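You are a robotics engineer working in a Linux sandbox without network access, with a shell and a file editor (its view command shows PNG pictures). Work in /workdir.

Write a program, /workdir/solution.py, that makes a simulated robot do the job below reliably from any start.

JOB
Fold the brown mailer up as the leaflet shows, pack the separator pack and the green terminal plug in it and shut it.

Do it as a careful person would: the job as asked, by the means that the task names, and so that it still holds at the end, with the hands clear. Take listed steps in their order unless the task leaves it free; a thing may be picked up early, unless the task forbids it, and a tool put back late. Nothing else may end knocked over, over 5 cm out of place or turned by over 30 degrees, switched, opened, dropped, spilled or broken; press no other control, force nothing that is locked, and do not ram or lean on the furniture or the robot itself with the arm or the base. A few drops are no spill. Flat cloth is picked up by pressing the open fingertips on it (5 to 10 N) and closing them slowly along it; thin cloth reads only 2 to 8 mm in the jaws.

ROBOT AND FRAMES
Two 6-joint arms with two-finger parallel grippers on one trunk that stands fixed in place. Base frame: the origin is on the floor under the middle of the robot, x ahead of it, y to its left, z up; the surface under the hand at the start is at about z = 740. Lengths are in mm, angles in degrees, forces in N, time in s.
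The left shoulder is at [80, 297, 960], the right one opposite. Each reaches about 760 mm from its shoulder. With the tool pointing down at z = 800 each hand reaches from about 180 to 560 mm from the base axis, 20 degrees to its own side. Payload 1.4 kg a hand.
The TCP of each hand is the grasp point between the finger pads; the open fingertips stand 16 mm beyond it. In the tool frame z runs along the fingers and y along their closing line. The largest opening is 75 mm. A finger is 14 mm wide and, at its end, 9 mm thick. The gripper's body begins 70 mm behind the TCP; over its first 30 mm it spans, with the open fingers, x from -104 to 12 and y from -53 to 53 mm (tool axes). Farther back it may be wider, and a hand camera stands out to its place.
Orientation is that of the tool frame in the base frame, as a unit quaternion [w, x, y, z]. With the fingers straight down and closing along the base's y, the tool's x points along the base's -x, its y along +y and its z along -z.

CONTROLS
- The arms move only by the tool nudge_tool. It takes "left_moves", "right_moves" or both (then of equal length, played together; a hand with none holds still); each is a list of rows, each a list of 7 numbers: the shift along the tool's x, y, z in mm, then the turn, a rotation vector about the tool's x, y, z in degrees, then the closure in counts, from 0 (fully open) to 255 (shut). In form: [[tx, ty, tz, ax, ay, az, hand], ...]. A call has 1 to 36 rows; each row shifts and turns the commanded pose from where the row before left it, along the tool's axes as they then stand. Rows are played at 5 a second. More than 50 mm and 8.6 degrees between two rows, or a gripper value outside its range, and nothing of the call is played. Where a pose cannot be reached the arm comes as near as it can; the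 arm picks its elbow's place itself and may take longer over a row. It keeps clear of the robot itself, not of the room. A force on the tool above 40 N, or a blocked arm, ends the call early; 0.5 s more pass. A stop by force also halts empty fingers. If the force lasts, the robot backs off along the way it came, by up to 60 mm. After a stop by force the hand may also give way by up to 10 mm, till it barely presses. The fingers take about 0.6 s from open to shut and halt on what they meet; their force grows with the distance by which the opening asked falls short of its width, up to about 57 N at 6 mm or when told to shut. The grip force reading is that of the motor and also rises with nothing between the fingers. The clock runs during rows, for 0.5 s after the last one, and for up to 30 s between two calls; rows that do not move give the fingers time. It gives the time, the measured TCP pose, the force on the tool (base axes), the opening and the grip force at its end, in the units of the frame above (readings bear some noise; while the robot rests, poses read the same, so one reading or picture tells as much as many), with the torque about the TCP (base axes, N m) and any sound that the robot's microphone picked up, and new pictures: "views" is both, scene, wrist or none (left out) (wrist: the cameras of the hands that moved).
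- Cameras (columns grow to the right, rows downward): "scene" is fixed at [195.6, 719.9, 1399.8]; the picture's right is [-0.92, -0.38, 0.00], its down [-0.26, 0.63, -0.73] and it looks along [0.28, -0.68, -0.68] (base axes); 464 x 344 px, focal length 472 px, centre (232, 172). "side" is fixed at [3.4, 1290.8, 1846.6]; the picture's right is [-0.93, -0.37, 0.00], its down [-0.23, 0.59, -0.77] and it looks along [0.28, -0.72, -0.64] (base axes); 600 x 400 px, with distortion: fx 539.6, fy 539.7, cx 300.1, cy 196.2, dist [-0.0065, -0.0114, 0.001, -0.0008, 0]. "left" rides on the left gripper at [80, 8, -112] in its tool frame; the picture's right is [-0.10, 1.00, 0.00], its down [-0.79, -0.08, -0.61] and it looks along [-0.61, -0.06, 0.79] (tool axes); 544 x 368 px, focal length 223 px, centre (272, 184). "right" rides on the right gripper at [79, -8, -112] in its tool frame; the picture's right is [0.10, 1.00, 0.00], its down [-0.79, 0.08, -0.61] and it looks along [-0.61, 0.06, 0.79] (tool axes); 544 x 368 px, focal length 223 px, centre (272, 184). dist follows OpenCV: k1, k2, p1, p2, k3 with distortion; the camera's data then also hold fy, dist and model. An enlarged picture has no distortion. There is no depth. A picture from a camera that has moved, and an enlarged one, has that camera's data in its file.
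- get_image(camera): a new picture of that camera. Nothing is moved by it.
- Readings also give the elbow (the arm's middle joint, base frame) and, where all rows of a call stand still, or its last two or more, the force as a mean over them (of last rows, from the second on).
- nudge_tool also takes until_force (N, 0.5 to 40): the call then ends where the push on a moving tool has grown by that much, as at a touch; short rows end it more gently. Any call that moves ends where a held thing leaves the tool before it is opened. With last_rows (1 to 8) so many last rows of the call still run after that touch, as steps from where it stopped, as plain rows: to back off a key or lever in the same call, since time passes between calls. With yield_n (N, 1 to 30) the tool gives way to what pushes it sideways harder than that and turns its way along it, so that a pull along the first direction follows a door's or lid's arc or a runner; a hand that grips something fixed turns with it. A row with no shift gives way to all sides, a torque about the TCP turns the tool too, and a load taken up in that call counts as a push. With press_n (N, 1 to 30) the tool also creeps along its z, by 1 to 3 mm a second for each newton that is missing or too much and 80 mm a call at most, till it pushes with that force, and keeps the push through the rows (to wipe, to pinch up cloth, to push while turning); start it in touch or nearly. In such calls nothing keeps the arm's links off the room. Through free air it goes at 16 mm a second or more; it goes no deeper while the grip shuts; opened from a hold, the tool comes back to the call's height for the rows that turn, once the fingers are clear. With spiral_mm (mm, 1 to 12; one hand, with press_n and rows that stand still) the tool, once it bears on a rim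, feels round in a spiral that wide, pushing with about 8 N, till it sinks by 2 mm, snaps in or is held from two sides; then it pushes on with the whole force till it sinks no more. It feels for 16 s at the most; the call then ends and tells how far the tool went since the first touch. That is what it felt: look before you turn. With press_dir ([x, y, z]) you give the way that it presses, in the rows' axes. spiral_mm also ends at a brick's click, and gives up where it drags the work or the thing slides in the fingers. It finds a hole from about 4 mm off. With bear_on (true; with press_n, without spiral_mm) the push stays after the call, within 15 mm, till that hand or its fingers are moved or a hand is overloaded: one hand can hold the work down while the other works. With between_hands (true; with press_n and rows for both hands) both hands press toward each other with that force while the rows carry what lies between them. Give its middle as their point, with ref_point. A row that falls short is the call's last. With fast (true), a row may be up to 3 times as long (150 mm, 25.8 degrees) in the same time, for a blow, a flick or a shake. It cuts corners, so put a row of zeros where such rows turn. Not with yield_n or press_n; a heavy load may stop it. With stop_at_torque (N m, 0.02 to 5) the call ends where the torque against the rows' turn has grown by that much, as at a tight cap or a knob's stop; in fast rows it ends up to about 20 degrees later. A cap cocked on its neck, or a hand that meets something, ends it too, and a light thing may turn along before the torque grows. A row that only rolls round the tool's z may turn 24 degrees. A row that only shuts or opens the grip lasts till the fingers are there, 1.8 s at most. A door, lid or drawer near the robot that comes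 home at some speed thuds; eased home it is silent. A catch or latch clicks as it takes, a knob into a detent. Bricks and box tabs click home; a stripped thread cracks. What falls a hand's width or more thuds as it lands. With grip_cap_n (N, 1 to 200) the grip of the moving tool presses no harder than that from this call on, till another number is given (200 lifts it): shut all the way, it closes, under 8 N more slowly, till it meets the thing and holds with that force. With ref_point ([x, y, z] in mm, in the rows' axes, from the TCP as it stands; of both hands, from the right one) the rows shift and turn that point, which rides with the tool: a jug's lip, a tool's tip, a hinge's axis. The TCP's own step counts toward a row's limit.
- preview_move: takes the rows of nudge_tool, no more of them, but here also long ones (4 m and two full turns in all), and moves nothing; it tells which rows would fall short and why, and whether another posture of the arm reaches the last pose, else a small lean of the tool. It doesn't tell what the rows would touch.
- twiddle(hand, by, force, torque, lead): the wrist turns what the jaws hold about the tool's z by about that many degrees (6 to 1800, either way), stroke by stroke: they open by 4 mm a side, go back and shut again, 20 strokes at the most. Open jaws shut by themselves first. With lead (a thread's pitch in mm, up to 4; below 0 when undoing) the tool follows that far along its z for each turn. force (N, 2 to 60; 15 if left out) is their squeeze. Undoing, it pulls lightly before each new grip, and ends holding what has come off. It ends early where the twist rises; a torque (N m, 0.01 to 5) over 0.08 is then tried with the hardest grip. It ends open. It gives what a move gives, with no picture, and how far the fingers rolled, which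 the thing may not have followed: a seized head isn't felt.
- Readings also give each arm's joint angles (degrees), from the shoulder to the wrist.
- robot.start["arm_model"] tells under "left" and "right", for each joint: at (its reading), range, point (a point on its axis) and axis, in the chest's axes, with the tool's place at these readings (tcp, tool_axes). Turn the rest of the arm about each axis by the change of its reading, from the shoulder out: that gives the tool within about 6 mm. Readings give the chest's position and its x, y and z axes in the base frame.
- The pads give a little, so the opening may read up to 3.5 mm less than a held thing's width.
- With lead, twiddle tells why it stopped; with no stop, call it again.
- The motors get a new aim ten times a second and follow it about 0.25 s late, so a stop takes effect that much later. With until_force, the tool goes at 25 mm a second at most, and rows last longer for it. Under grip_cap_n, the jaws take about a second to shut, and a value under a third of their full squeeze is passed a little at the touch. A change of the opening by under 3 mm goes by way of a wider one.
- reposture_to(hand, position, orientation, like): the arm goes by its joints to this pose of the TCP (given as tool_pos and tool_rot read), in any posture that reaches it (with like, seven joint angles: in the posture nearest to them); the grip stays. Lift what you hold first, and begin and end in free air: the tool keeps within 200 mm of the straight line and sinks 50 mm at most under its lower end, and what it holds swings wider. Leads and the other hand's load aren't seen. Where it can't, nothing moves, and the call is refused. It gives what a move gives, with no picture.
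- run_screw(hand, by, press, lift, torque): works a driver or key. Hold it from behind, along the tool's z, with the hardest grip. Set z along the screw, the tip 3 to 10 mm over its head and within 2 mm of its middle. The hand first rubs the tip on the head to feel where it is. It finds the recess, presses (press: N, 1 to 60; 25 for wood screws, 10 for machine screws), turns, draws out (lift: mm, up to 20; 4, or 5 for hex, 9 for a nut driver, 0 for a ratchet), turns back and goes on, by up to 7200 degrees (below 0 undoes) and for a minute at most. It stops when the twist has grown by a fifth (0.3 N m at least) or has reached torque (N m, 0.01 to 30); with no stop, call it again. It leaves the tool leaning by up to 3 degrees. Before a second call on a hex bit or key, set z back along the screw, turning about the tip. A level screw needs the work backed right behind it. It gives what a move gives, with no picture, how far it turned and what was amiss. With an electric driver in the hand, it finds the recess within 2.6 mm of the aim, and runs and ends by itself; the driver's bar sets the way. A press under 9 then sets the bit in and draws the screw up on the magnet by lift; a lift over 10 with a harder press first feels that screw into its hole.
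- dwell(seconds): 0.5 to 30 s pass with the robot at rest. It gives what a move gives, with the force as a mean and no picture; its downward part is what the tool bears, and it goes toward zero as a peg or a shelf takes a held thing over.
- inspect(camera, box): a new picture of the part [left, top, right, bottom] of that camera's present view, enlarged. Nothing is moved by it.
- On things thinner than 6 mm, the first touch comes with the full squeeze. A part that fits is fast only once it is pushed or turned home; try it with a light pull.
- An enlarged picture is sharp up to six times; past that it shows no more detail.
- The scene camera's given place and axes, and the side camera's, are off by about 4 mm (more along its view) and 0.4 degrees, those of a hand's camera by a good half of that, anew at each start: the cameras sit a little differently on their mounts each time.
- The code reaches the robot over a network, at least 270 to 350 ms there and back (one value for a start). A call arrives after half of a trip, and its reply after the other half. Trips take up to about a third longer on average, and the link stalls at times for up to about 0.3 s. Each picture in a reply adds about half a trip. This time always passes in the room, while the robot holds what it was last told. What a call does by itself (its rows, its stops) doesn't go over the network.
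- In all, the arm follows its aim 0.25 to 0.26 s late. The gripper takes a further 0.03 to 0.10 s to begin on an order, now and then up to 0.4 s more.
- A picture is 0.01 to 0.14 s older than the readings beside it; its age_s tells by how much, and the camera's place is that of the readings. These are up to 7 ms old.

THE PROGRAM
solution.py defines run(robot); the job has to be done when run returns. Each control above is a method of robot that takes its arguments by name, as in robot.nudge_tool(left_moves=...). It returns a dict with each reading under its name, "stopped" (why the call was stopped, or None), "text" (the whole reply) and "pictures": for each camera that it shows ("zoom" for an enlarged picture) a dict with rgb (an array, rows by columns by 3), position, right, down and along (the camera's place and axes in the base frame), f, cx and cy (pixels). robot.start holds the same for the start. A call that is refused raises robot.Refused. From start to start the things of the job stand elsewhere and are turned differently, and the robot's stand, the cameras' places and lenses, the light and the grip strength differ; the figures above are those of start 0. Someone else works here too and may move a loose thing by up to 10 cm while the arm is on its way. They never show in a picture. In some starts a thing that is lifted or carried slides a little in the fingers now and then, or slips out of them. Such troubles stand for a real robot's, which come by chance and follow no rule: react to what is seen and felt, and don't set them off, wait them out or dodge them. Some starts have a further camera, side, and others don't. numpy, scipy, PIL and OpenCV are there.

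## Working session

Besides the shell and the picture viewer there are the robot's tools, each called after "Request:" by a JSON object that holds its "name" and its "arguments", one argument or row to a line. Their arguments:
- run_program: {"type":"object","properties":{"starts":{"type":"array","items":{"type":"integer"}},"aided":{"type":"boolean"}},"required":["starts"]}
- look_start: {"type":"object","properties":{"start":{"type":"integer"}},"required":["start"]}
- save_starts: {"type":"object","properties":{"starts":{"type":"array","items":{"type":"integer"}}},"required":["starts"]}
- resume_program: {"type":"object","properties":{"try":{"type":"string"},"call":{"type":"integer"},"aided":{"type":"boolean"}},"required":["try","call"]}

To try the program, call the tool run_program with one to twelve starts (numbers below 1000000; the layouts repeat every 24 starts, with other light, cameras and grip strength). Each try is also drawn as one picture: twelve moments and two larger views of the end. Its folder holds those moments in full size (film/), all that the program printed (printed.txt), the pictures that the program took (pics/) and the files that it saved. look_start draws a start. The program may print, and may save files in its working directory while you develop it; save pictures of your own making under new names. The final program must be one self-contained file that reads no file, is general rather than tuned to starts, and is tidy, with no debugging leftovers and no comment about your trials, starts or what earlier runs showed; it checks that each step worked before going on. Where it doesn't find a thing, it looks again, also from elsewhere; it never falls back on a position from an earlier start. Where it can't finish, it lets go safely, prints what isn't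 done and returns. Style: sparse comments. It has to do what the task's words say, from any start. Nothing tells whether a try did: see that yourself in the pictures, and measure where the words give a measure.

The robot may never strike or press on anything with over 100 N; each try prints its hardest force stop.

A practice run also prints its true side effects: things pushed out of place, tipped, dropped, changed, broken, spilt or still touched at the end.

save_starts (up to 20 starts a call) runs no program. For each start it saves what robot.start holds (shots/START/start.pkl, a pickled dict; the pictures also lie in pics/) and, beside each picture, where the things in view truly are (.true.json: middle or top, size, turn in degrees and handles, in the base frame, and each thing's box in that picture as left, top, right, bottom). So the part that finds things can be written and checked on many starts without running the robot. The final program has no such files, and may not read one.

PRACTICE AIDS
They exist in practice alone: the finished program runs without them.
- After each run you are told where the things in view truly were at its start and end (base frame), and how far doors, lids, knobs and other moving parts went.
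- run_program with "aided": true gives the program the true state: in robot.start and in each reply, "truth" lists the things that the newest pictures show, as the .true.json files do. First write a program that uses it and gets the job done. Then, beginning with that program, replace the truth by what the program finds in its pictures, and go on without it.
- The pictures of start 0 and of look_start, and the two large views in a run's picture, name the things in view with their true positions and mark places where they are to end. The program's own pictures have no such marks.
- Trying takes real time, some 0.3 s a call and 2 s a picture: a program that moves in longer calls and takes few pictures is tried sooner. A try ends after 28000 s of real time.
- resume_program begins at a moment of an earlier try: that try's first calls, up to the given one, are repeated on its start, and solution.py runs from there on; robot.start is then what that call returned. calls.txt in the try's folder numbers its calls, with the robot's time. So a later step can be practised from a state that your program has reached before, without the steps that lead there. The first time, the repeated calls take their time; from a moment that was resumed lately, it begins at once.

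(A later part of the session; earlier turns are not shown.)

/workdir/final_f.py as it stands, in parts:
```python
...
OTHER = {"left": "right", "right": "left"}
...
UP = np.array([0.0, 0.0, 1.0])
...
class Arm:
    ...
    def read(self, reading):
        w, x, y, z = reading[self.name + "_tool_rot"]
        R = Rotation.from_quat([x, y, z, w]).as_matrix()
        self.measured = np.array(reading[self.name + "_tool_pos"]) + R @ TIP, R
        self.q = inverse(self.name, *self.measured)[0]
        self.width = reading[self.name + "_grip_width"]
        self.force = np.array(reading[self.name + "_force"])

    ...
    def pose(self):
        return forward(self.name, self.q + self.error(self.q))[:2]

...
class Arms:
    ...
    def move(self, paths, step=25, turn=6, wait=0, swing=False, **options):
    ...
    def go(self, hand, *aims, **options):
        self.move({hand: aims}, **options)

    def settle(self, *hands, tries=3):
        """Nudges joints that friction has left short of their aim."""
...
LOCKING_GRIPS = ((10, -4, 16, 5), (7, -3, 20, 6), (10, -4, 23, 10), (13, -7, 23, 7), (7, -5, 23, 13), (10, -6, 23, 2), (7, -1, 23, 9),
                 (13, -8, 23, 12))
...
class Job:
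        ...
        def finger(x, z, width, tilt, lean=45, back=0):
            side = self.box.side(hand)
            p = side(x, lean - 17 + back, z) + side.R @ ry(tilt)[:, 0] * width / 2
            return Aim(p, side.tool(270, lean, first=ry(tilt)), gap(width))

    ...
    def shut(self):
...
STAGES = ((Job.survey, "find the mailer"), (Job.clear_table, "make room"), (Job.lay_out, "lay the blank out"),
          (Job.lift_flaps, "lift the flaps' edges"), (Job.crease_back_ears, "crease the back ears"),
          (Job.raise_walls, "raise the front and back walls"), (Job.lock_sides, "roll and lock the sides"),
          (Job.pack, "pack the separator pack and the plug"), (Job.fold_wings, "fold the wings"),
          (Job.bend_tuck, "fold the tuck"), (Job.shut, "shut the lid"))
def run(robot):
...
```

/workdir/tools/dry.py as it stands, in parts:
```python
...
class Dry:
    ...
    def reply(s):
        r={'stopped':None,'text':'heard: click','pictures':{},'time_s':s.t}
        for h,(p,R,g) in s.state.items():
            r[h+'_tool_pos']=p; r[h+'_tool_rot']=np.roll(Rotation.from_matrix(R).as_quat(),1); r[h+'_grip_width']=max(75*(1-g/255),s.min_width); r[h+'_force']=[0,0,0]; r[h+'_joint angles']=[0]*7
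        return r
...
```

View /workdir/runs/098_start155/film.png

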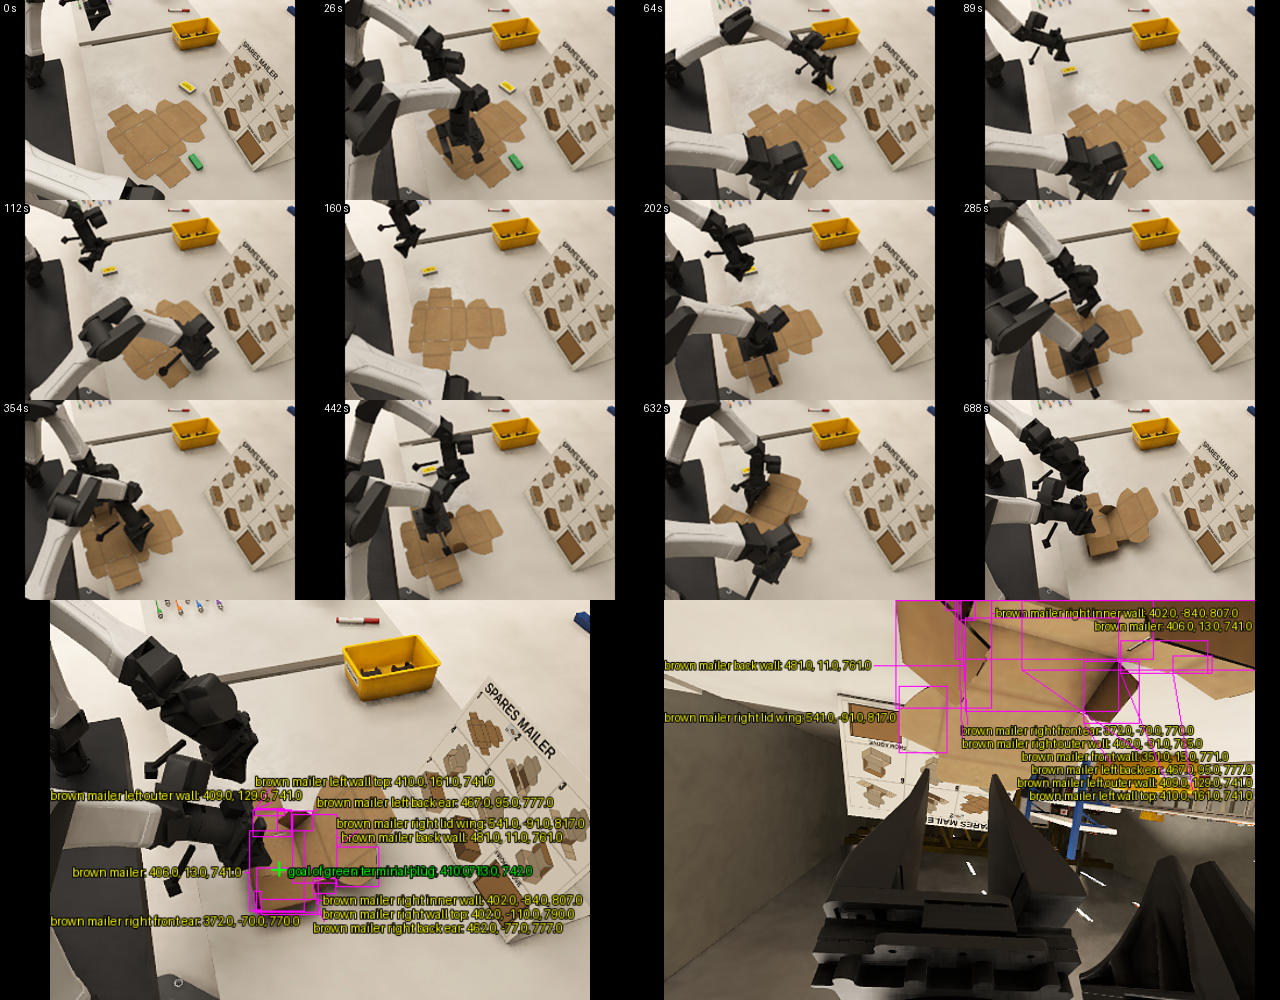

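```bash
cd /workdir && cmp final_f.py solution.py && echo same && grep -n "LOCKING_GRIPS" -r src | head && awk '/def roll_side/,/^    def [a-z_]*\(/' src/e_job.py | head -5; n=$(grep -n "def roll_side" src/e_job.py | cut -d: -f1); sed -n "$n,$((n+110))p" src/e_job.py
```

```text
same
src/e_job.py:22:LOCKING_GRIPS = ((10, -4, 16, 5), (7, -3, 20, 6), (10, -4, 23, 10), (13, -7, 23, 7), (7, -5, 23, 13), (10, -6, 23, 2), (7, -1, 23, 9),
src/e_job.py:466:            for width, tilt, force, back in LOCKING_GRIPS:
    def roll_side(self, hand, give=0):
    def roll_side(self, hand, give=0):
        """Lifts the side with one finger, rolls the inner wall down between both, and presses the tabs home with the palm."""
        arms = self.arms

        def finger(x, z, width, tilt, lean=45, back=0):
            side = self.box.side(hand)
            p = side(x, lean - 17 + back, z) + side.R @ ry(tilt)[:, 0] * width / 2
            return Aim(p, side.tool(270, lean, first=ry(tilt)), gap(width))

        def pushing(outer, inner, width, tilt, depth):
            x, _, z = round_hinge(58.2, outer + inner, 6, depth)
            return finger(HALF_WIDTH + 65 * cos(outer) + x, max(65 * sin(outer) + z, 7), width, tilt)
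        for _ in range(3):
            arms.heard, extra = "", max(self.angles[hand + " inner wall"] - 25, 0)
            if self.angles.get(hand + " outer wall", 0) < 20:
                arms.go(hand, finger(225, 80, 0, 35), swing=True)
                arms.go(hand, finger(225, 18, 0, 35), finger(225, 7, 0, 35), wait=1)
                lift = [pushing(outer, min(inner + 1.3 * extra, 88), *hold, depth + extra / 4) for outer, inner, *hold, depth in SIDE_LIFT]
            else:
                arms.go(hand, self.straddle(hand, 95), swing=True)
                lift = [finger(*stage) for stage in SIDE_CATCH]
            arms.go(hand, *lift, step=10)
            self.note("up")
            arms.go(hand, pushing(90, 90, 52, 22, 14), finger(44, 48, 44, 14, 50), finger(47, 37, 41, 6, 55), finger(48, 33, 40, 3, 57),
                    step=10, wait=1)
            self.note("over")
            arms.settle(hand, tries=2)
            arms.go(hand, finger(59.5, 30, 30, 0, 57), finger(72.5, 27, 18, -3, 57), finger(80, 24, 10, -4, 57, 4 + give), step=8, wait=3)
            self.note("narrow")
            for width, tilt, force, back in LOCKING_GRIPS:
                high, low = (finger(78 - tilt / 2, z, width, tilt, 57, back + give) for z in (19, 11))
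                stroke = [low._replace(force=-8 * UP)] * 5 + [low._replace(force=-force * UP)] * 7 + [high]
                arms.go(hand, *[aim._replace(at=low.R @ [0, 0, -88]) for aim in stroke], step=4, wait=2)
                self.note("pressed", width, force)
                if arms.heard.count("click") > 1:
                    break
            arms.go(hand, finger(80, 20, 13, -4, 57, 4), finger(72, 32, 24, -2, 55), step=8, wait=2)
            self.angles.update({f"{hand} {name}": 90 for name in ("outer wall", "wall top", "inner wall", "front ear", "back ear")})
            if "click" in arms.heard:
                return
            self.look_at_side(hand)
        raise Trouble(f"the tabs of the {hand} wall did not click home")

    def look_at_side(self, hand):
        """Lets go of a side that is not locked and sees how far it springs back."""
        names = [f"{hand} {name}" for name in ("outer wall", "wall top", "inner wall")]
        self.leave_side(hand)
        self.watch(hand)
        views = self.views(hand)
        box = track(views, self.box, self.angles, unsure=names, reaches=(14, 8, 5))[0]
        states = [{**self.angles, **dict(zip(names, state))} for state in LOOSE_SIDES]
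        self.angles = max(states, key=lambda angles: evidence(views, Shape(box, angles), names[0]))
        self.look(hand, free=["back wall"])

    def straddle(self, hand, z):
        side = self.box.side(hand)
        return Aim(side(83.3, 20, z), side.tool(270, 45), gap(24))

    def clamp_side(self, hand):
        self.arms.go(hand, self.straddle(hand, 30), wait=1)
        self.arms.go(hand, Aim(grip=SHUT), wait=3)
        self.arms.go(hand, Aim(force=-13 * UP), wait=1)

    def leave_back_ear(self):
        self.arms.go("left", Aim(force=NONE), Aim(grip=gap(24)), wait=1)
        self.arms.go("left", on_back_ear(self.box, "left", 88, 40, (22, 24), 85))
        self.watch("left")
        self.look("left", scan={"left inner wall": (10, 75)}, free=["back wall", "lid", "left back ear", "front wall"])

    def carry(self, hand, goal):
        """Slides the mailer to a spot with the hand that holds it."""
        start, aim = self.box, self.arms[hand].aim
        spot = np.r_[start.local(self.arms[hand].pose()[0])[:2], aim.p[2] - TABLE]
        frames = [blend(start, goal, t) for t in np.linspace(0, 1, 8)[1:]]
        self.arms.go(hand, *[Aim(f(*spot), f.R @ start.R.T @ aim.R, force=-2 * UP) for f in frames], wait=1)
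        self.arms.settle(hand)
        self.box = goal

    def leave_side(self, hand):
        self.arms.go(hand, Aim(force=NONE), Aim(grip=gap(24)), wait=1)
        self.arms.go(hand, self.straddle(hand, 95))

    def clamp_lid(self, hand):
        """Pinches the lid from above, across the tuck's crease."""
        arms = self.arms
        arms.go(hand, on_lid(self.box, hand, self.angles, spot=(108, 236))._replace(grip=gap(50)), swing=True, wait=2)
        self.look(*HANDS, free=["back wall", "lid", "tuck flap"])
        arms.go(hand, *[on_lid(self.box, hand, self.angles, spot=spot) for spot in ((100, 236), (60, 226), (40, 203))], step=15, wait=1)
        arms.settle(hand)
        arms.go(hand, Aim(grip=SHUT), wait=3)
        arms.go(hand, Aim(force=-5 * UP), wait=1)
        self.note("clamped")

    def leave_lid(self, hand):
        self.arms.go(hand, Aim(grip=gap(40)), wait=2)
        self.arms.go(hand, *[on_lid(self.box, hand, self.angles, spot=spot) for spot in ((60, 228), (108, 238))])

    def fold_wing(self, hand):
        arms, side, name = self.arms, self.box.side(hand), hand + " lid wing"

        def behind(a, up=0, off=6):
            t = min(a / 100, 1)
            wing = unfold(side, {**self.angles, "right lid wing": a})["right lid wing"]
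            return Aim(wing(77.8 + 39, 178 + up, -off), side.tool(270, 22 + 20 * t, 345 - 60 * t), SHUT)
        for attempt in range(3):
            start = max(self.angles.get(name, 0) - 15, 0)
            arms.go(hand, behind(start, 50, 20), swing=True)
            arms.go(hand, behind(start, off=20), wait=1)
            arms.go(hand, *map(behind, between(start, 174 + 5 * attempt)), wait=1)
            arms.insist(hand, 6)
            arms.dwell(5 + 10 * attempt)
```

```bash
cd /workdir && n=$(grep -n "^class Stopped" solution.py | cut -d: -f1); sed -n "$((n-10)),$((n+260))p" solution.py
```

```text
OTHER = {"left": "right", "right": "left"}
OPEN, SHUT = 0, 255
UP = np.array([0.0, 0.0, 1.0])
DOWN = np.diag([-1.0, 1.0, -1.0])


class Trouble(Exception):
    pass


class Stopped(Trouble):
    pass


def sin(a):
    return np.sin(np.radians(a))


def cos(a):
    return np.cos(np.radians(a))


def wrap(a):
    return (a + 180) % 360 - 180


def azimuth(d):
    return np.degrees(np.arctan2(d[1], d[0]))


def rot(vector):
    return cv2.Rodrigues(np.radians(np.array(vector, float)))[0]


def unrot(R):
    return np.degrees(cv2.Rodrigues(np.array(R, float))[0][:, 0])


def rx(a):
    return rot([a, 0, 0])


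def ry(a):
    return rot([0, a, 0])


def rz(a):
    return rot([0, 0, a])


def between(start, end, step=9):
    return np.linspace(start, end, int(abs(end - start) / step) + 2)


def gap(width):
    return float(np.clip(255 * (1 - width / 75), 0, 255))


class Frame:
    """An origin and axes in the base frame; mirrored axes turn a right hand's moves into a left hand's."""

    def __init__(self, origin, R):
        self.origin, self.R = np.array(origin, float), R

    def __call__(self, x, y, z):
        return self.origin + self.R @ [x, y, z]

    def local(self, p):
        return (p - self.origin) @ self.R

    def sub(self, x, y, turn=0, z=0):
        return Frame(self(x, y, z), self.R @ rz(turn))

    def side(self, hand):
        return Frame(self.origin, self.R @ np.diag([SIDE[hand], 1.0, 1.0]))

    def tool(self, camera, lean=0, toward=None, first=np.eye(3)):
        """Fingers down, the camera at an azimuth, the hand leaning toward an azimuth (the camera's if none)."""
        toward = camera if toward is None else toward
        R = self.R @ first @ rz(toward) @ ry(lean) @ rz(camera - toward + 180) @ DOWN
        return R * [1, np.sign(np.linalg.det(R)), 1]


WORLD = Frame([0, 0, TABLE], np.eye(3))

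# ---------------------------------------------------------------- arms

JOINT_SIGN = {"left": np.array([-1.0, 1, 1, 1, 1, 1]), "right": np.array([1.0, 1, 1, 1, -1, -1])}
JOINT_ZERO = np.array([0.0, 0, 90, 90, 90, 0])
JOINT_LOW = np.array([-148.0, -88, 2, -88, 2, -118])
JOINT_HIGH = np.array([173.0, 118, 175, 88, 178, 118])
JOINT_AXIS = np.array([[0.0, 0, 1], [0, 1, 0], [0, 1, 0], [0, 1, 0], [1, 0, 0], [0, 0, 1]])
JOINT_POINT = np.array([[0.0, 0, 0], [20, 0, 960], [20, 0, 1224], [265, 0, 1284], [265, 0, 1210], [265, 0, 1210]])
JOINT_STIFFNESS = np.array([80.0, 80, 80, 10, 10, 10])
JOINT_FRICTION = np.array([0.32, 1.1, 0.55, 0.6, 0.7, 0.47])
JOINT_MIDDLE = np.array([20.0, 30, 100, 35, 90, 0])
TIP_AT_ZERO = np.array([221.0, 0, 1027.7])
FOOT = {"left": np.array([60.0, 300, 0]), "right": np.array([60.0, -300, 0])}
TIP = np.array([0.0, 0, 16])
NEAR_ENOUGH, CARD_IN_JAWS = 1.5, 0.6


def forward(hand, q):
    """The fingertips' pose, and each joint's point and axis."""
    R, t, points, axes = np.eye(3), FOOT[hand], [], []
    for axis, point, sign, a in zip(JOINT_AXIS, JOINT_POINT, JOINT_SIGN[hand], q - JOINT_ZERO):
        points.append(R @ point + t)
        axes.append(R @ axis * sign)
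        Q = rot(axis * a * sign)
        t = t + R @ (point - Q @ point)
        R = R @ Q
    return R @ TIP_AT_ZERO + t, R @ DOWN, np.array(points), np.array(axes)


def inverse(hand, p, R):
    """The joint angles for a pose of the fingertips, and their least margin in degrees."""
    G = R @ DOWN
    wrist = p - FOOT[hand] + G @ (JOINT_POINT[4] - TIP_AT_ZERO)
    a1 = azimuth(wrist)
    M = rz(-a1) @ G
    pitch, a5, a6 = np.degrees([np.arctan2(M[0, 2], M[2, 2]), -np.arcsin(np.clip(M[1, 2], -1, 1)),
                                np.arctan2(M[1, 0], M[1, 1])])
    r = np.hypot(*wrist[:2]) + 74 * sin(pitch) - 20
    z = wrist[2] + 74 * cos(pitch) - 960
    upper, fore = 264, np.hypot(245, 60)
    c = (r * r + z * z - upper ** 2 - fore ** 2) / (2 * upper * fore)
    bend = np.degrees(np.arccos(np.clip(c, -1, 1)))
    a2 = azimuth([z, r]) - azimuth([upper + fore * cos(bend), fore * sin(bend)])
    a3 = bend - azimuth([60, 245])
    q = np.array([a1, a2, a3, pitch - a2 - a3, a5, a6]) * JOINT_SIGN[hand] + JOINT_ZERO
    return q, min((q - JOINT_LOW).min(), (JOINT_HIGH - q).min(), bend - 12 - 100 * max(c - 1, 0))


def torques(points, axes, at, force):
    return np.einsum("ij,ij->i", axes, np.cross(at - points, force)) / 1000


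def weight_torques(hand, q):
    p, R, points, axes = forward(hand, q)
    links = [((points[1] + points[2]) / 2, 1.3, 2), ((points[2] + points[3]) / 2, 1.0, 3),
             ((points[3] + points[4]) / 2, 0.45, 4), (points[4] + R @ [0, 0, 20], 0.4, 5),
             (p + R @ [-35, 0, -111], 0.7, 6)]
    return sum(torques(points, axes, c, -9.81 * m * UP) * (np.arange(6) < n) for c, m, n in links)


def error_terms(hand, q):
    """What a joint's reading is off by is a sum of these: an offset, a flex and a gain."""
    return np.array([np.ones(6), weight_torques(hand, q), np.radians(q - JOINT_MIDDLE)])


Aim = namedtuple("Aim", "p R grip force at", defaults=(None, None, None, (0, 0, 0), (0, 0, 0)))


class Arm:
    """Turns true fingertip poses into commands that allow for the joints' errors, friction and softness."""

    def __init__(self, name, reading):
        self.name, self.drift = name, np.zeros(6)
        self.errors, self.camera_error = np.zeros((3, 6)), np.zeros(6)
        self.read(reading)
        self.aim = Aim(grip=gap(self.width))
        self.resync()

    def read(self, reading):
        w, x, y, z = reading[self.name + "_tool_rot"]
        R = Rotation.from_quat([x, y, z, w]).as_matrix()
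        self.measured = np.array(reading[self.name + "_tool_pos"]) + R @ TIP, R
        self.q = inverse(self.name, *self.measured)[0]
        self.width = reading[self.name + "_grip_width"]
        self.force = np.array(reading[self.name + "_force"])

    def resync(self):
        self.command, self.q_aim = self.measured, self.q
        self.aim = Aim(*self.pose(), self.aim.grip)

    def commanded(self):
        return inverse(self.name, *self.command)[0]

    def error(self, q):
        return (self.errors * error_terms(self.name, q)).sum(0)

    def pose(self):
        return forward(self.name, self.q + self.error(self.q))[:2]

    def recalibrate(self, errors, camera_error):
        self.errors, self.camera_error = errors, camera_error
        p, R = forward(self.name, self.q_aim + self.error(self.q_aim))[:2]
        self.aim = self.aim._replace(p=p, R=R)

    def solve(self, aim):
        true, margin = inverse(self.name, aim.p, aim.R)
        q = true - self.error(true - self.error(true))
        return true, q, min(margin, (q - JOINT_LOW).min() - 2, (JOINT_HIGH - q).min() - 2)

    def ease(self, aim):
        """Solves for an aim, pitching the hand a little about its tips if a joint would be at its limit."""
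        axis = rz(azimuth(aim.p - FOOT[self.name]))[:, 1]
        for pitch in (0, 2, -2, 4, -4, 6, -6, 8, -8):
            true, q, margin = self.solve(aim._replace(R=rot(pitch * axis) @ aim.R))
            if margin >= 0:
                return true, q
        raise Trouble(f"the {self.name} hand cannot reach {aim.p.round()}")

    def steps(self, aims, step, turn, swing):
        last, out = self.aim, []
        for aim in aims:
            aim = Aim(*(old if new is None else new for old, new in zip(last, aim)))
            w, push = unrot(last.R.T @ aim.R), np.subtract(aim.force, last.force)
            n = max(np.linalg.norm(aim.p - last.p) / step, np.linalg.norm(w) / turn, np.linalg.norm(push) / 4, 1)
            if swing:
                start, end = (inverse(self.name, a.p, a.R)[0] for a in (last, aim))
                n = max(n, np.abs(end - start).max() / turn)
            n = int(np.ceil(n - 1e-6))
            for t in np.arange(1, n + 1) / n:
                p, R = last.p + (aim.p - last.p) * t, last.R @ rot(w * t)
                if swing and t < 1:
                    p, R = forward(self.name, start + (end - start) * t)[:2]
                out.append(Aim(p, R, aim.grip, last.force + push * t, aim.at))
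            last = aim
        return out

    def commands(self, steps):
        q_last, drift, out = self.q_aim, self.drift, []
        for aim in steps:
            true, q = self.ease(aim)
            drift, q_last = np.clip(drift + (q - q_last) / 0.25, -1, 1), q
            free = max(0, 1 - np.linalg.norm(aim.force) / 6)
            give = np.degrees(torques(*forward(self.name, true)[2:], aim.p + aim.at, aim.force) / JOINT_STIFFNESS)
            out.append(np.clip(q + free * drift * JOINT_FRICTION + give, JOINT_LOW + 1.5, JOINT_HIGH - 1.5))
        return out, q_last, drift

    def rows(self, joints, grips):
        (p, R), out = self.command, []
        for q, grip in zip(joints, grips):
            P, Q = forward(self.name, q)[:2]
            shift = R.T @ (P - Q @ TIP - p + R @ TIP)
            out.append([*map(float, shift), *map(float, unrot(R.T @ Q)), int(round(grip))])
            p, R = P, Q
        return out, (p, R)


class Arms:
    def __init__(self, robot):
        self.robot, self.reply, self.heard, self.adrift = robot, robot.start, "", set()
        self.arm = {h: Arm(h, robot.start) for h in HANDS}

    def __getitem__(self, hand):
        return self.arm[hand]

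    def take(self, reply):
        self.reply = reply
        self.heard += " ".join(line for line in reply["text"].lower().splitlines() if "sound" in line or "heard" in line)
        for arm in self.arm.values():
            arm.read(reply)

    def halve(self, joints, grips):
        """Halves any step that is too long for one row; gives the number of rows."""
        for _ in range(4):
            rows = np.array([self[h].rows(joints[h], grips[h])[0] for h in joints])
            sizes = np.linalg.norm(rows[..., :6] / [48, 48, 48, 8.2, 8.2, 8.2], axis=2).max(0)
            if sizes.max() <= 1:
                break
            for i, h in product(np.flatnonzero(sizes > 1)[::-1], joints):
                before = joints[h][i - 1] if i else self[h].commanded()
                joints[h].insert(i, (before + joints[h][i]) / 2)
                grips[h].insert(i, grips[h][i])
        return len(next(iter(joints.values())))

    def dodge(self, joints, short):
        """Leans the hands away from each other, about their tips, round the rows that would fall short."""
        for h, path in joints.items():
```

```bash
cd /workdir && n=$(grep -n "def dodge" solution.py | cut -d: -f1); sed -n "$n,$((n+150))p" solution.py; sed -n 20,25p src/e_job.py; grep -n "Stopped" src/*.py
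```

```text
    def dodge(self, joints, short):
        """Leans the hands away from each other, about their tips, round the rows that would fall short."""
        for h, path in joints.items():
            other = forward(OTHER[h], self[OTHER[h]].q)[2][4]
            for k, q in enumerate(path):
                p, R, points, _ = forward(h, q)
                lean = 6 * max(0, 1 - min(abs(k + 1 - row) for row in short) / 4)
                R = rot(lean * rz(azimuth(points[4] - other))[:, 1]) @ R
                q, margin = inverse(h, p, R)
                if margin > 1.5 and R[2, 2] < -cos(62):
                    path[k] = q

    def skirt(self, joints, grips, short):
        """Leaves out the rows that would fall short, if they all lie near allowed ones; tells whether they do."""
        paths = {h: np.array([self[h].commanded(), *joints[h]]) for h in joints}
        count = max(map(len, paths.values()))
        kept = [k for k in range(count) if k not in short]
        for h, path in paths.items():
            poses = np.c_[path, [forward(h, q)[0] for q in path]]
            if cdist(poses, poses[kept]).min(1).max() > 22:
                return False
        padding = count - 1 - kept[-1]
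        for h, path in paths.items():
            joints[h] = [path[k] for k in kept[1:] + kept[-1:] * padding]
            grips[h] = [grips[h][k - 1] for k in kept[1:]] + grips[h][-1:] * padding
        return True

    def play(self, joints, grips, checks=6, pinching=False, **options):
        """Plays joint commands; they go on if card that only lay between the fingers leaves them."""
        holding = [h for h in joints if pinching or grips[h][-1] == SHUT and self[h].width > CARD_IN_JAWS]
        count = self.halve(joints, grips)
        parts = {h: self[h].rows(joints[h][:36], grips[h][:36]) for h in joints}
        moves = {h + "_moves": part[0] for h, part in parts.items()}
        preview = self.robot.preview_move(**moves)["text"] if checks else ""
        short = {int(n) for rows in re.findall(r"fall short: row (\d+(?:, \d+)*)", preview) for n in rows.split(",")}
        if short:
            if checks == 1 or not self.skirt(joints, grips, short):
                if checks == 1 or "other arm" not in preview:
                    self.hold_still(joints)
                    raise Trouble(preview)
                self.dodge(joints, short)
            return self.play(joints, grips, checks - 1, pinching, **options)
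        self.take(self.robot.nudge_tool(**moves, **options))
        stopped = self.reply["stopped"] or ""
        for h, part in parts.items():
            self[h].command = part[1]
            self[h].aim = self[h].aim._replace(grip=part[0][-1][6])
            if f"{h} hand out of reach" in self.reply["text"]:
                self[h].command = self[h].measured
                self.adrift.add(h)
        done, near = 36, "near the other arm" in stopped
        if near or "left the tool" in stopped and not any(h + " hand" in stopped for h in holding):
            done, checks = int(re.search(r"row (\d+)", stopped)[1]) - (not near), 0
            for h, arm in self.arm.items():
                joints.setdefault(h, [arm.commanded()] * count)
                grips.setdefault(h, [arm.aim.grip] * count)
                arm.command = arm.measured
            self.adrift = set(HANDS)
        elif stopped:
            for arm in self.arm.values():
                arm.resync()
            self.adrift = set(HANDS)
            raise Stopped(stopped)
        if done < count:
            self.play({h: joints[h][done:] for h in joints}, {h: grips[h][done:] for h in joints}, checks and 6, pinching)

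    def reaches(self, hand, aim):
        """Whether the joints and the robot's own body allow a pose."""
        arm = self[hand]
        if arm.solve(aim)[2] < 3:
            return False
        rows = arm.rows(arm.commands([aim])[0], [arm.aim.grip])[0]
        return "fall short" not in self.robot.preview_move(**{hand + "_moves": rows})["text"]

    def anchor(self, hand):
        """Rows are relative and a stop leaves their origin in doubt; this sets it anew, in free air."""
        p, R = self[hand].command
        pose = {"position": (p - R @ TIP).tolist(), "orientation": np.roll(Rotation.from_matrix(R).as_quat(), 1).tolist()}
        with suppress(self.robot.Refused):
            self.take(self.robot.reposture_to(hand=hand, like=list(self.reply[hand + "_joint angles"]), **pose))
            self.adrift.discard(hand)

    def hold_still(self, hands):
        for h in hands:
            command = self[h].command
            self[h].resync()
            self[h].command = command

    def move(self, paths, step=25, turn=6, wait=0, swing=False, **options):
        steps = {h: self[h].steps(aims, step, turn, swing) for h, aims in paths.items()}
        count = max(map(len, steps.values())) + wait
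        steps = {h: s + s[-1:] * (count - len(s)) for h, s in steps.items()}
        plans = {h: self[h].commands(s) for h, s in steps.items()}
        self.play({h: plan[0] for h, plan in plans.items()}, {h: [a.grip for a in s] for h, s in steps.items()}, **options)
        for h, plan in plans.items():
            self[h].aim, self[h].q_aim, self[h].drift = steps[h][-1], *plan[1:]
            if swing and h in self.adrift:
                self.anchor(h)

    def go(self, hand, *aims, **options):
        self.move({hand: aims}, **options)

    def settle(self, *hands, tries=3):
        """Nudges joints that friction has left short of their aim."""
        for _ in range(tries):
            joints = {}
            for arm in map(self.arm.get, hands):
                if np.linalg.norm(arm.pose()[0] - arm.aim.p) > NEAR_ENOUGH:
                    lead, short = arm.commanded() - arm.q, arm.q_aim - arm.q
                    off, way = np.abs(short) > 0.17, np.sign(short)
                    extra = np.clip(way * lead - np.abs(short) + 0.2, JOINT_FRICTION, 2 * JOINT_FRICTION)
                    joints[arm.name] = [np.where(off, arm.q_aim + way * extra, arm.q + lead / 2)]
                    arm.drift = np.where(off, way, arm.drift)
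            if not joints:
                break
            self.play(joints, {h: [self[h].aim.grip] for h in joints}, checks=0)

    def insist(self, hand, most=9):
        """Pushes harder, up to a force, where a load holds the hand off its aim."""
        arm = self[hand]
        for _ in range(3):
            short = arm.aim.p - arm.pose()[0]
            if np.linalg.norm(short) < NEAR_ENOUGH:
                break
            points, axes = forward(hand, arm.q)[2:]
            J = np.cross(axes, arm.aim.p - points)
            force = arm.aim.force + np.linalg.solve(J.T / JOINT_STIFFNESS @ J / 1000, short)
            self.go(hand, Aim(force=force * min(1, most / np.linalg.norm(force))), wait=1, checks=0)

    def dwell(self, seconds):
        self.take(self.robot.dwell(seconds=seconds))

# ---------------------------------------------------------------- the mailer

# In the mailer's frame x runs to its right and y toward the lid.
CARD = 1.5
HALF_WIDTH, HALF_DEPTH = 85.6, 53.4
Panel = namedtuple("Panel", "parent hinge heading outline")


def both_halves(half):
    return half + [(-x, y) for x, y in half[::-1]]


def make_panels():
    ear = [(83.4, 55.3), (129, 55.3), (132.7, 59), (132.7, 96), (108, 109.7), (83.4, 111.3)]
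    tuck = [(73.5, 218), (73.5, 249), (71.5, 258.5), (66.5, 266), (59, 270.5), (51, 272)]
    panels = {
        "base": Panel(None, (0, 0), 0, both_halves([(85.6, -53.4), (85.6, 53.4)])),
        "front wall": Panel("base", (0, -53.4), 270, both_halves([(4, -102.7), (9, -106.7), (11, -113), (83.4, -113), (83.4, -53.4)])),
        "back wall": Panel("base", (0, 53.4), 90, both_halves([(83.4, 53.4), (83.4, 113.5)])),
              (30, 90, 70, 35), (40, 78, 54, 28))
LOOSE_SIDES = (*product(range(36, 70, 3), (26,), (68, 76, 84)), *product((0, 5, 10), (0,), range(10, 100, 3)))
LOCKING_GRIPS = ((10, -4, 16, 5), (7, -3, 20, 6), (10, -4, 23, 10), (13, -7, 23, 7), (7, -5, 23, 13), (10, -6, 23, 2), (7, -1, 23, 9),
                 (13, -8, 23, 12))
NONE = np.zeros(3)

src/a_base.py:26:class Stopped(Trouble):
src/a_base.py:346:            raise Stopped(stopped)
src/e_job.py:97:                with suppress(Stopped):
src/e_job.py:149:        except Stopped:
src/e_job.py:297:            except Stopped as e:
src/e_job.py:796:            print(f"Stopped because {trouble}. Not done:", "; ".join(name for _, name in STAGES[i:]))
```

```bash
cd /workdir && ls -d */ | head -30; d=$(ls -d tries/098* runs/098* 2>/dev/null | head -20); echo $d; n=$(grep -n "^class Job" solution.py | cut -d: -f1); grep -n "roll_side" solution.py; n=$(grep -n "^def run" solution.py | cut -d: -f1); sed -n "$((n-90)),\$p" solution.py
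```

```text
__pycache__/
pics/
runs/
shots/
src/
src_074/
src_080/
src_082/
src_085/
src_088/
src_090/
src_092/
src_094/
src_097/
start0/
tools/
view/
runs/098_start151 runs/098_start155 runs/098_start156 runs/098_start157 runs/098_start158 runs/098_start159 runs/098_start160 runs/098_start161 runs/098_start162 runs/098_start163 runs/098_start164 runs/098_start165
1401:    def roll_side(self, hand, give=0):
1697:        self.roll_side("right", give=3)
1701:        self.roll_side("left")
    def square_up(self):
        """Presses the front and back walls in against their springing."""
        arms, box = self.arms, self.box

        def pinch(out, force=0):
            return {"left": [Aim(box(16, 56 + out, 53), force=box.R @ [0, -force, 0])],
                    "right": [Aim(box(16, -56 - out, 40), force=box.R @ [0, force, 0])]}
        arms.move({"left": [Aim(box(-70, 100, 150), box.tool(180, 42, 150), SHUT), Aim(box(16, 82, 53))],
                   "right": [Aim(box(40, -95, 110), box.tool(270, 42), SHUT), Aim(box(16, -80, 40))]}, wait=1)
        arms.move(pinch(6), step=6, wait=1)
        for force in (3, 6, 9):
            arms.move(pinch(0, force), step=3, wait=2)
        arms.dwell(20)
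        arms.move(pinch(6), step=6)
        arms.move(pinch(28), step=6, wait=1)
        arms.move({"left": [Aim(box(-10, 88, 70)), Aim(box(-90, 90, 170))], "right": [Aim(box(30, -120, 130))]})

    def shut(self):
        presses = 0
        for attempt in range(12):
            tucked = self.lid_tilt() > 66
            if tucked:
                self.press_flush(2 * presses)
                self.square_up()
                presses += 1
            else:
                self.tuck_in(pressing=attempt % 3 < 2)
            self.look_at_lid()
            if tucked and self.lid_tilt() > 88:
                return
        raise Trouble("the lid would not stay shut")

    def lay_out(self):
        self.aside(*HANDS)
        self.find_flat(*HANDS)
        self.slide()

    def lift_flaps(self):
        for hand in HANDS:
            self.hold(OTHER[hand], 125, 0, (0, 30), flat=True)
            self.pry(hand, hand + " inner wall", 5, -15, 17)
            self.pry(hand, hand + " back ear", 80, 22, 13)
            self.rise(OTHER[hand])
            self.aside(*HANDS)

    def crease_back_ears(self):
        for hand in HANDS[::-1]:
            self.hold(OTHER[hand], 48, 5, (0, 20))
            self.crease(hand, hand + " back ear", 84, 178)
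            self.rise(OTHER[hand])
            self.aside(*HANDS)

    def raise_walls(self):
        self.tip_back()
        self.raise_front()
        self.turn_front_ear("right", 255, (42, 56), 347)
        self.raise_back()

    def lock_sides(self):
        self.roll_side("right", give=3)
        self.clamp_side("right")
        self.leave_back_ear()
        self.turn_front_ear("left", 270, (22, 22), 275)
        self.roll_side("left")
        self.leave_side("left")
        self.watch_lid("left")
        self.look("left", free=["back wall", "lid"])
        self.carry("right", PACK_SPOT)
        self.leave_side("right")
        self.watch_lid("right")
        self.look(*HANDS, free=["back wall", "lid"])

    def fold_wings(self):
        for hand in HANDS:
            self.watch_lid(hand)
        self.clamp_lid("right")
        self.fold_wing("left")
        self.leave_lid("right")
        self.watch_lid("right")
        self.clamp_lid("left")
        self.fold_wing("right")


STAGES = ((Job.survey, "find the mailer"), (Job.clear_table, "make room"), (Job.lay_out, "lay the blank out"),
          (Job.lift_flaps, "lift the flaps' edges"), (Job.crease_back_ears, "crease the back ears"),
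          (Job.raise_walls, "raise the front and back walls"), (Job.lock_sides, "roll and lock the sides"),
          (Job.pack, "pack the separator pack and the plug"), (Job.fold_wings, "fold the wings"),
          (Job.bend_tuck, "fold the tuck"), (Job.shut, "shut the lid"))


def run(robot):
    job = Job(robot)
    for i, (stage, _) in enumerate(STAGES):
        try:
            stage(job)
        except (Trouble, robot.Refused, ValueError) as trouble:
            for hand in 2 * HANDS:
                with suppress(Trouble, robot.Refused):
                    job.release(hand)
            print(f"Stopped because {trouble}. Not done:", "; ".join(name for _, name in STAGES[i:]))
            return
    print("The mailer is folded, packed and shut.")
```

```bash
cd /workdir && ls runs/098_start155; sed -n 415,440p runs/098_start155/calls.txt | cut -c1-260; tail -15 runs/098_start155/printed.txt | cut -c1-400; sed -n 88,100p src/e_job.py; sed -n 143,153p src/e_job.py; sed -n 288,302p src/e_job.py; grep -n "def note" -A12 src/*.py | head -30
```

```text
calls.txt
film
film.png
pics
printed.txt
solution.py
415 643.2 s nudge_tool
416 643.5 s get_image
417 644.9 s preview_move
418 647.6 s nudge_tool
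419 648.0 s preview_move
420 649.8 s nudge_tool
421 650.3 s preview_move
422 656.4 s nudge_tool
423 656.8 s preview_move
424 659.8 s nudge_tool
425 660.9 s nudge_tool
426 662.0 s nudge_tool
427 662.4 s preview_move
428 664.1 s nudge_tool
429 666.9 s nudge_tool
430 667.3 s preview_move
431 670.8 s nudge_tool
432 672.5 s nudge_tool
433 672.9 s preview_move
434 675.1 s nudge_tool
435 676.8 s nudge_tool
436 677.1 s preview_move
437 679.2 s nudge_tool
438 681.0 s nudge_tool
439 681.4 s preview_move
440 683.5 s nudge_tool
Stopped because stopped in row 13 (right hand): the force on the tool passed its limit at 40 N (the readings are from after the stop); the commanded pose is now the measured one. Not done: roll and lock the sides; pack the separator pack and the plug; fold the wings; fold the tuck; shut the lid
                before = self.places[item]
                arms.go(hand, Aim(before(0, 0, height), R, OPEN), step=35, swing=height > 50, wait=2, grip_cap_n=200)
                place = self.places[item] = find_item(self.views(hand), item, most=4)
                self.note(item.name, place and (before.local(place.origin), azimuth(place.R[:, 0] @ before.R)))
                turn = place and wrap(2 * azimuth(place.R[:, 0] @ before.R)) / 2
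                if not place or np.linalg.norm(place.origin - before.origin) > most or abs(turn) > 8:
                    break
                R = rz(turn) @ R
            else:
                with suppress(Stopped):
                    arms.go(hand, Aim(place(0, 0, 28), R), wait=1)
                    arms.settle(hand)
                    arms.go(hand, Aim(place(0, 0, GRASP_HEIGHT)), step=8, wait=1)
    def shift(self, item, packing=False):
        """Takes an item into the mailer or aside; one that slips on the way is looked for anew."""
        hand, square = self.pick(item)
        self.places[item] = None
        try:
            (self.put_in if packing and square else self.set_aside)(item, hand)
        except Stopped:
            self.release(hand)
            self.places[item] = find_item(self.views(hand), item, most=4)
        if packing and square:
            self.look_inside(item, hand)
                arms.settle(hand, tries=1)
                arms.go(hand, over(press=20, share=share), wait=1)
                arms.go(hand, over(70, grip=gap(length - 12), press=20, share=share), wait=4, grip_cap_n=13, pinching=True)
                width = arms[hand].width
                if width > length:
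                    rocked = 30
                    rock = [over(width - 0.07 * a, a, grip=gap(length - 12), press=18) for a in between(0, rocked, 6)]
                    arms.go(hand, *rock, pinching=True)
                self.note(width)
            except Stopped as e:
                self.note(e)
                rocked = min(rocked, 15)
            arms.go(hand, *[over(75, rocked, press=6)] * 2, over(75, rocked, z=25), grip_cap_n=200)
        raise Trouble(f"the {name} could not be lifted")

src/e_job.py:776:    def note(self, *a):
src/e_job.py-777-        pass
src/e_job.py-778-
src/e_job.py-779-
src/e_job.py-780-STAGES = ((Job.survey, "find the mailer"), (Job.clear_table, "make room"), (Job.lay_out, "lay the blank out"),
src/e_job.py-781-          (Job.lift_flaps, "lift the flaps' edges"), (Job.crease_back_ears, "crease the back ears"),
src/e_job.py-782-          (Job.raise_walls, "raise the front and back walls"), (Job.lock_sides, "roll and lock the sides"),
src/e_job.py-783-          (Job.pack, "pack the separator pack and the plug"), (Job.fold_wings, "fold the wings"),
src/e_job.py-784-          (Job.bend_tuck, "fold the tuck"), (Job.shut, "shut the lid"))
src/e_job.py-785-
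src/e_job.py-786-
src/e_job.py-787-def run(robot):
src/e_job.py-788-    job = Job(robot)
```

```bash
cd /workdir && cp -r src src_098 && python3 - <<'E'
p='src/e_job.py'
s=open(p).read()
old='''            for width, tilt, force, back in LOCKING_GRIPS:
                high, low = (finger(78 - tilt / 2, z, width, tilt, 57, back + give) for z in (19, 11))
                stroke = [low._replace(force=-8 * UP)] * 5 + [low._replace(force=-force * UP)] * 7 + [high]
                arms.go(hand, *[aim._replace(at=low.R @ [0, 0, -88]) for aim in stroke], step=4, wait=2)
'''
new='''            most, holder = np.inf, arms[OTHER[hand]].aim
            for width, tilt, force, back in LOCKING_GRIPS:
                high, low = (finger(78 - tilt / 2, z, width, tilt, 57, back + give) for z in (19, 11))
                stroke = [low._replace(force=-8 * UP)] * 5 + [low._replace(force=-min(force, most) * UP)] * 7 + [high]
                try:
                    arms.go(hand, *[aim._replace(at=low.R @ [0, 0, -88]) for aim in stroke], step=4, wait=2)
                except Stopped:
                    most = 0.75 * min(force, most)
                    arms.move({hand: [high], OTHER[hand]: [holder]}, step=4, wait=2)
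                    arms.settle(hand)
'''
assert old in s
open(p,'w').write(s.replace(old,new))
E
python3 tools/build.py && python3 tools/unused.py; awk 'length>140' final.py; diff final_f.py final.py; cp final.py final_g.py
python3 - <<'E'
s=open('/workdir/final_g.py').read()
s=s.replace('''            for width, tilt, force, back in LOCKING_GRIPS:
''','''            grips = LOCKING_GRIPS
            if hand not in FORCED:
                FORCED.add(hand)
                grips = ((26, -1, 44, 5),) + LOCKING_GRIPS
            for width, tilt, force, back in grips:
                print(hand, "stroke", width, force, most, "heard", arms.heard.count("click"), "off", (arms[hand].pose()[0] - arms[hand].aim.p).round(1), "holder", (arms[OTHER[hand]].pose()[0] - holder.p).round(1), arms[OTHER[hand]].force)
''')
s=s.replace('''                    most = 0.75 * min(force, most)
''','''                    most = 0.75 * min(force, most)
                    print("STOP", arms.reply["stopped"][:60], (arms[hand].pose()[0] - low.p).round(1))
''')
s=s.replace('''            if "click" in arms.heard:
                return
''','''            print(hand, "clicks", arms.heard.count("click"))
            if "click" in arms.heard:
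                return
''')
s=s.replace("def run(robot):\n    job = Job(robot)\n    for i, (stage, _) in enumerate(STAGES):","FORCED = set()\n\n\ndef run(robot):\n    job = Job(robot)\n    for i, (stage, _) in enumerate(STAGES[:7]):")
s=s.replace('print("The mailer is folded, packed and shut.")','print("Test ends after the sides.")')
open('/workdir/solution.py','w').write(s)
E
diff final_g.py solution.py; python3 -c "import solution"
```

```text
1745 lines
unused def run
default never overridden __init__ arm
140 0
1426a1427
>             most, holder = np.inf, arms[OTHER[hand]].aim
1429,1430c1430,1436
<                 stroke = [low._replace(force=-8 * UP)] * 5 + [low._replace(force=-force * UP)] * 7 + [high]
<                 arms.go(hand, *[aim._replace(at=low.R @ [0, 0, -88]) for aim in stroke], step=4, wait=2)
---
>                 stroke = [low._replace(force=-8 * UP)] * 5 + [low._replace(force=-min(force, most) * UP)] * 7 + [high]
>                 try:
>                     arms.go(hand, *[aim._replace(at=low.R @ [0, 0, -88]) for aim in stroke], step=4, wait=2)
>                 except Stopped:
>                     most = 0.75 * min(force, most)
>                     arms.move({hand: [high], OTHER[hand]: [holder]}, step=4, wait=2)
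>                     arms.settle(hand)
1428c1428,1433
<             for width, tilt, force, back in LOCKING_GRIPS:
---
>             grips = LOCKING_GRIPS
>             if hand not in FORCED:
>                 FORCED.add(hand)
>                 grips = ((26, -1, 44, 5),) + LOCKING_GRIPS
>             for width, tilt, force, back in grips:
>                 print(hand, "stroke", width, force, most, "heard", arms.heard.count("click"), "off", (arms[hand].pose()[0] - arms[hand].aim.p).round(1), "holder", (arms[OTHER[hand]].pose()[0] - holder.p).round(1), arms[OTHER[hand]].force)
1434a1440
>                     print("STOP", arms.reply["stopped"][:60], (arms[hand].pose()[0] - low.p).round(1))
1440a1447
>             print(hand, "clicks", arms.heard.count("click"))
1733a1741,1743
> FORCED = set()
> 
> 
1736c1746
<     for i, (stage, _) in enumerate(STAGES):
---
>     for i, (stage, _) in enumerate(STAGES[:7]):
1745c1755
<     print("The mailer is folded, packed and shut.")
---
>     print("Test ends after the sides.")
```

```bash
cd /workdir && sed -i 's/    print("Test ends after the sides.")/    raise RuntimeError("test build: ends after the sides")/' solution.py && tail -3 solution.py
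```

```text
            print(f"Stopped because {trouble}. Not done:", "; ".join(name for _, name in STAGES[i:]))
            return
    raise RuntimeError("test build: ends after the sides")
```

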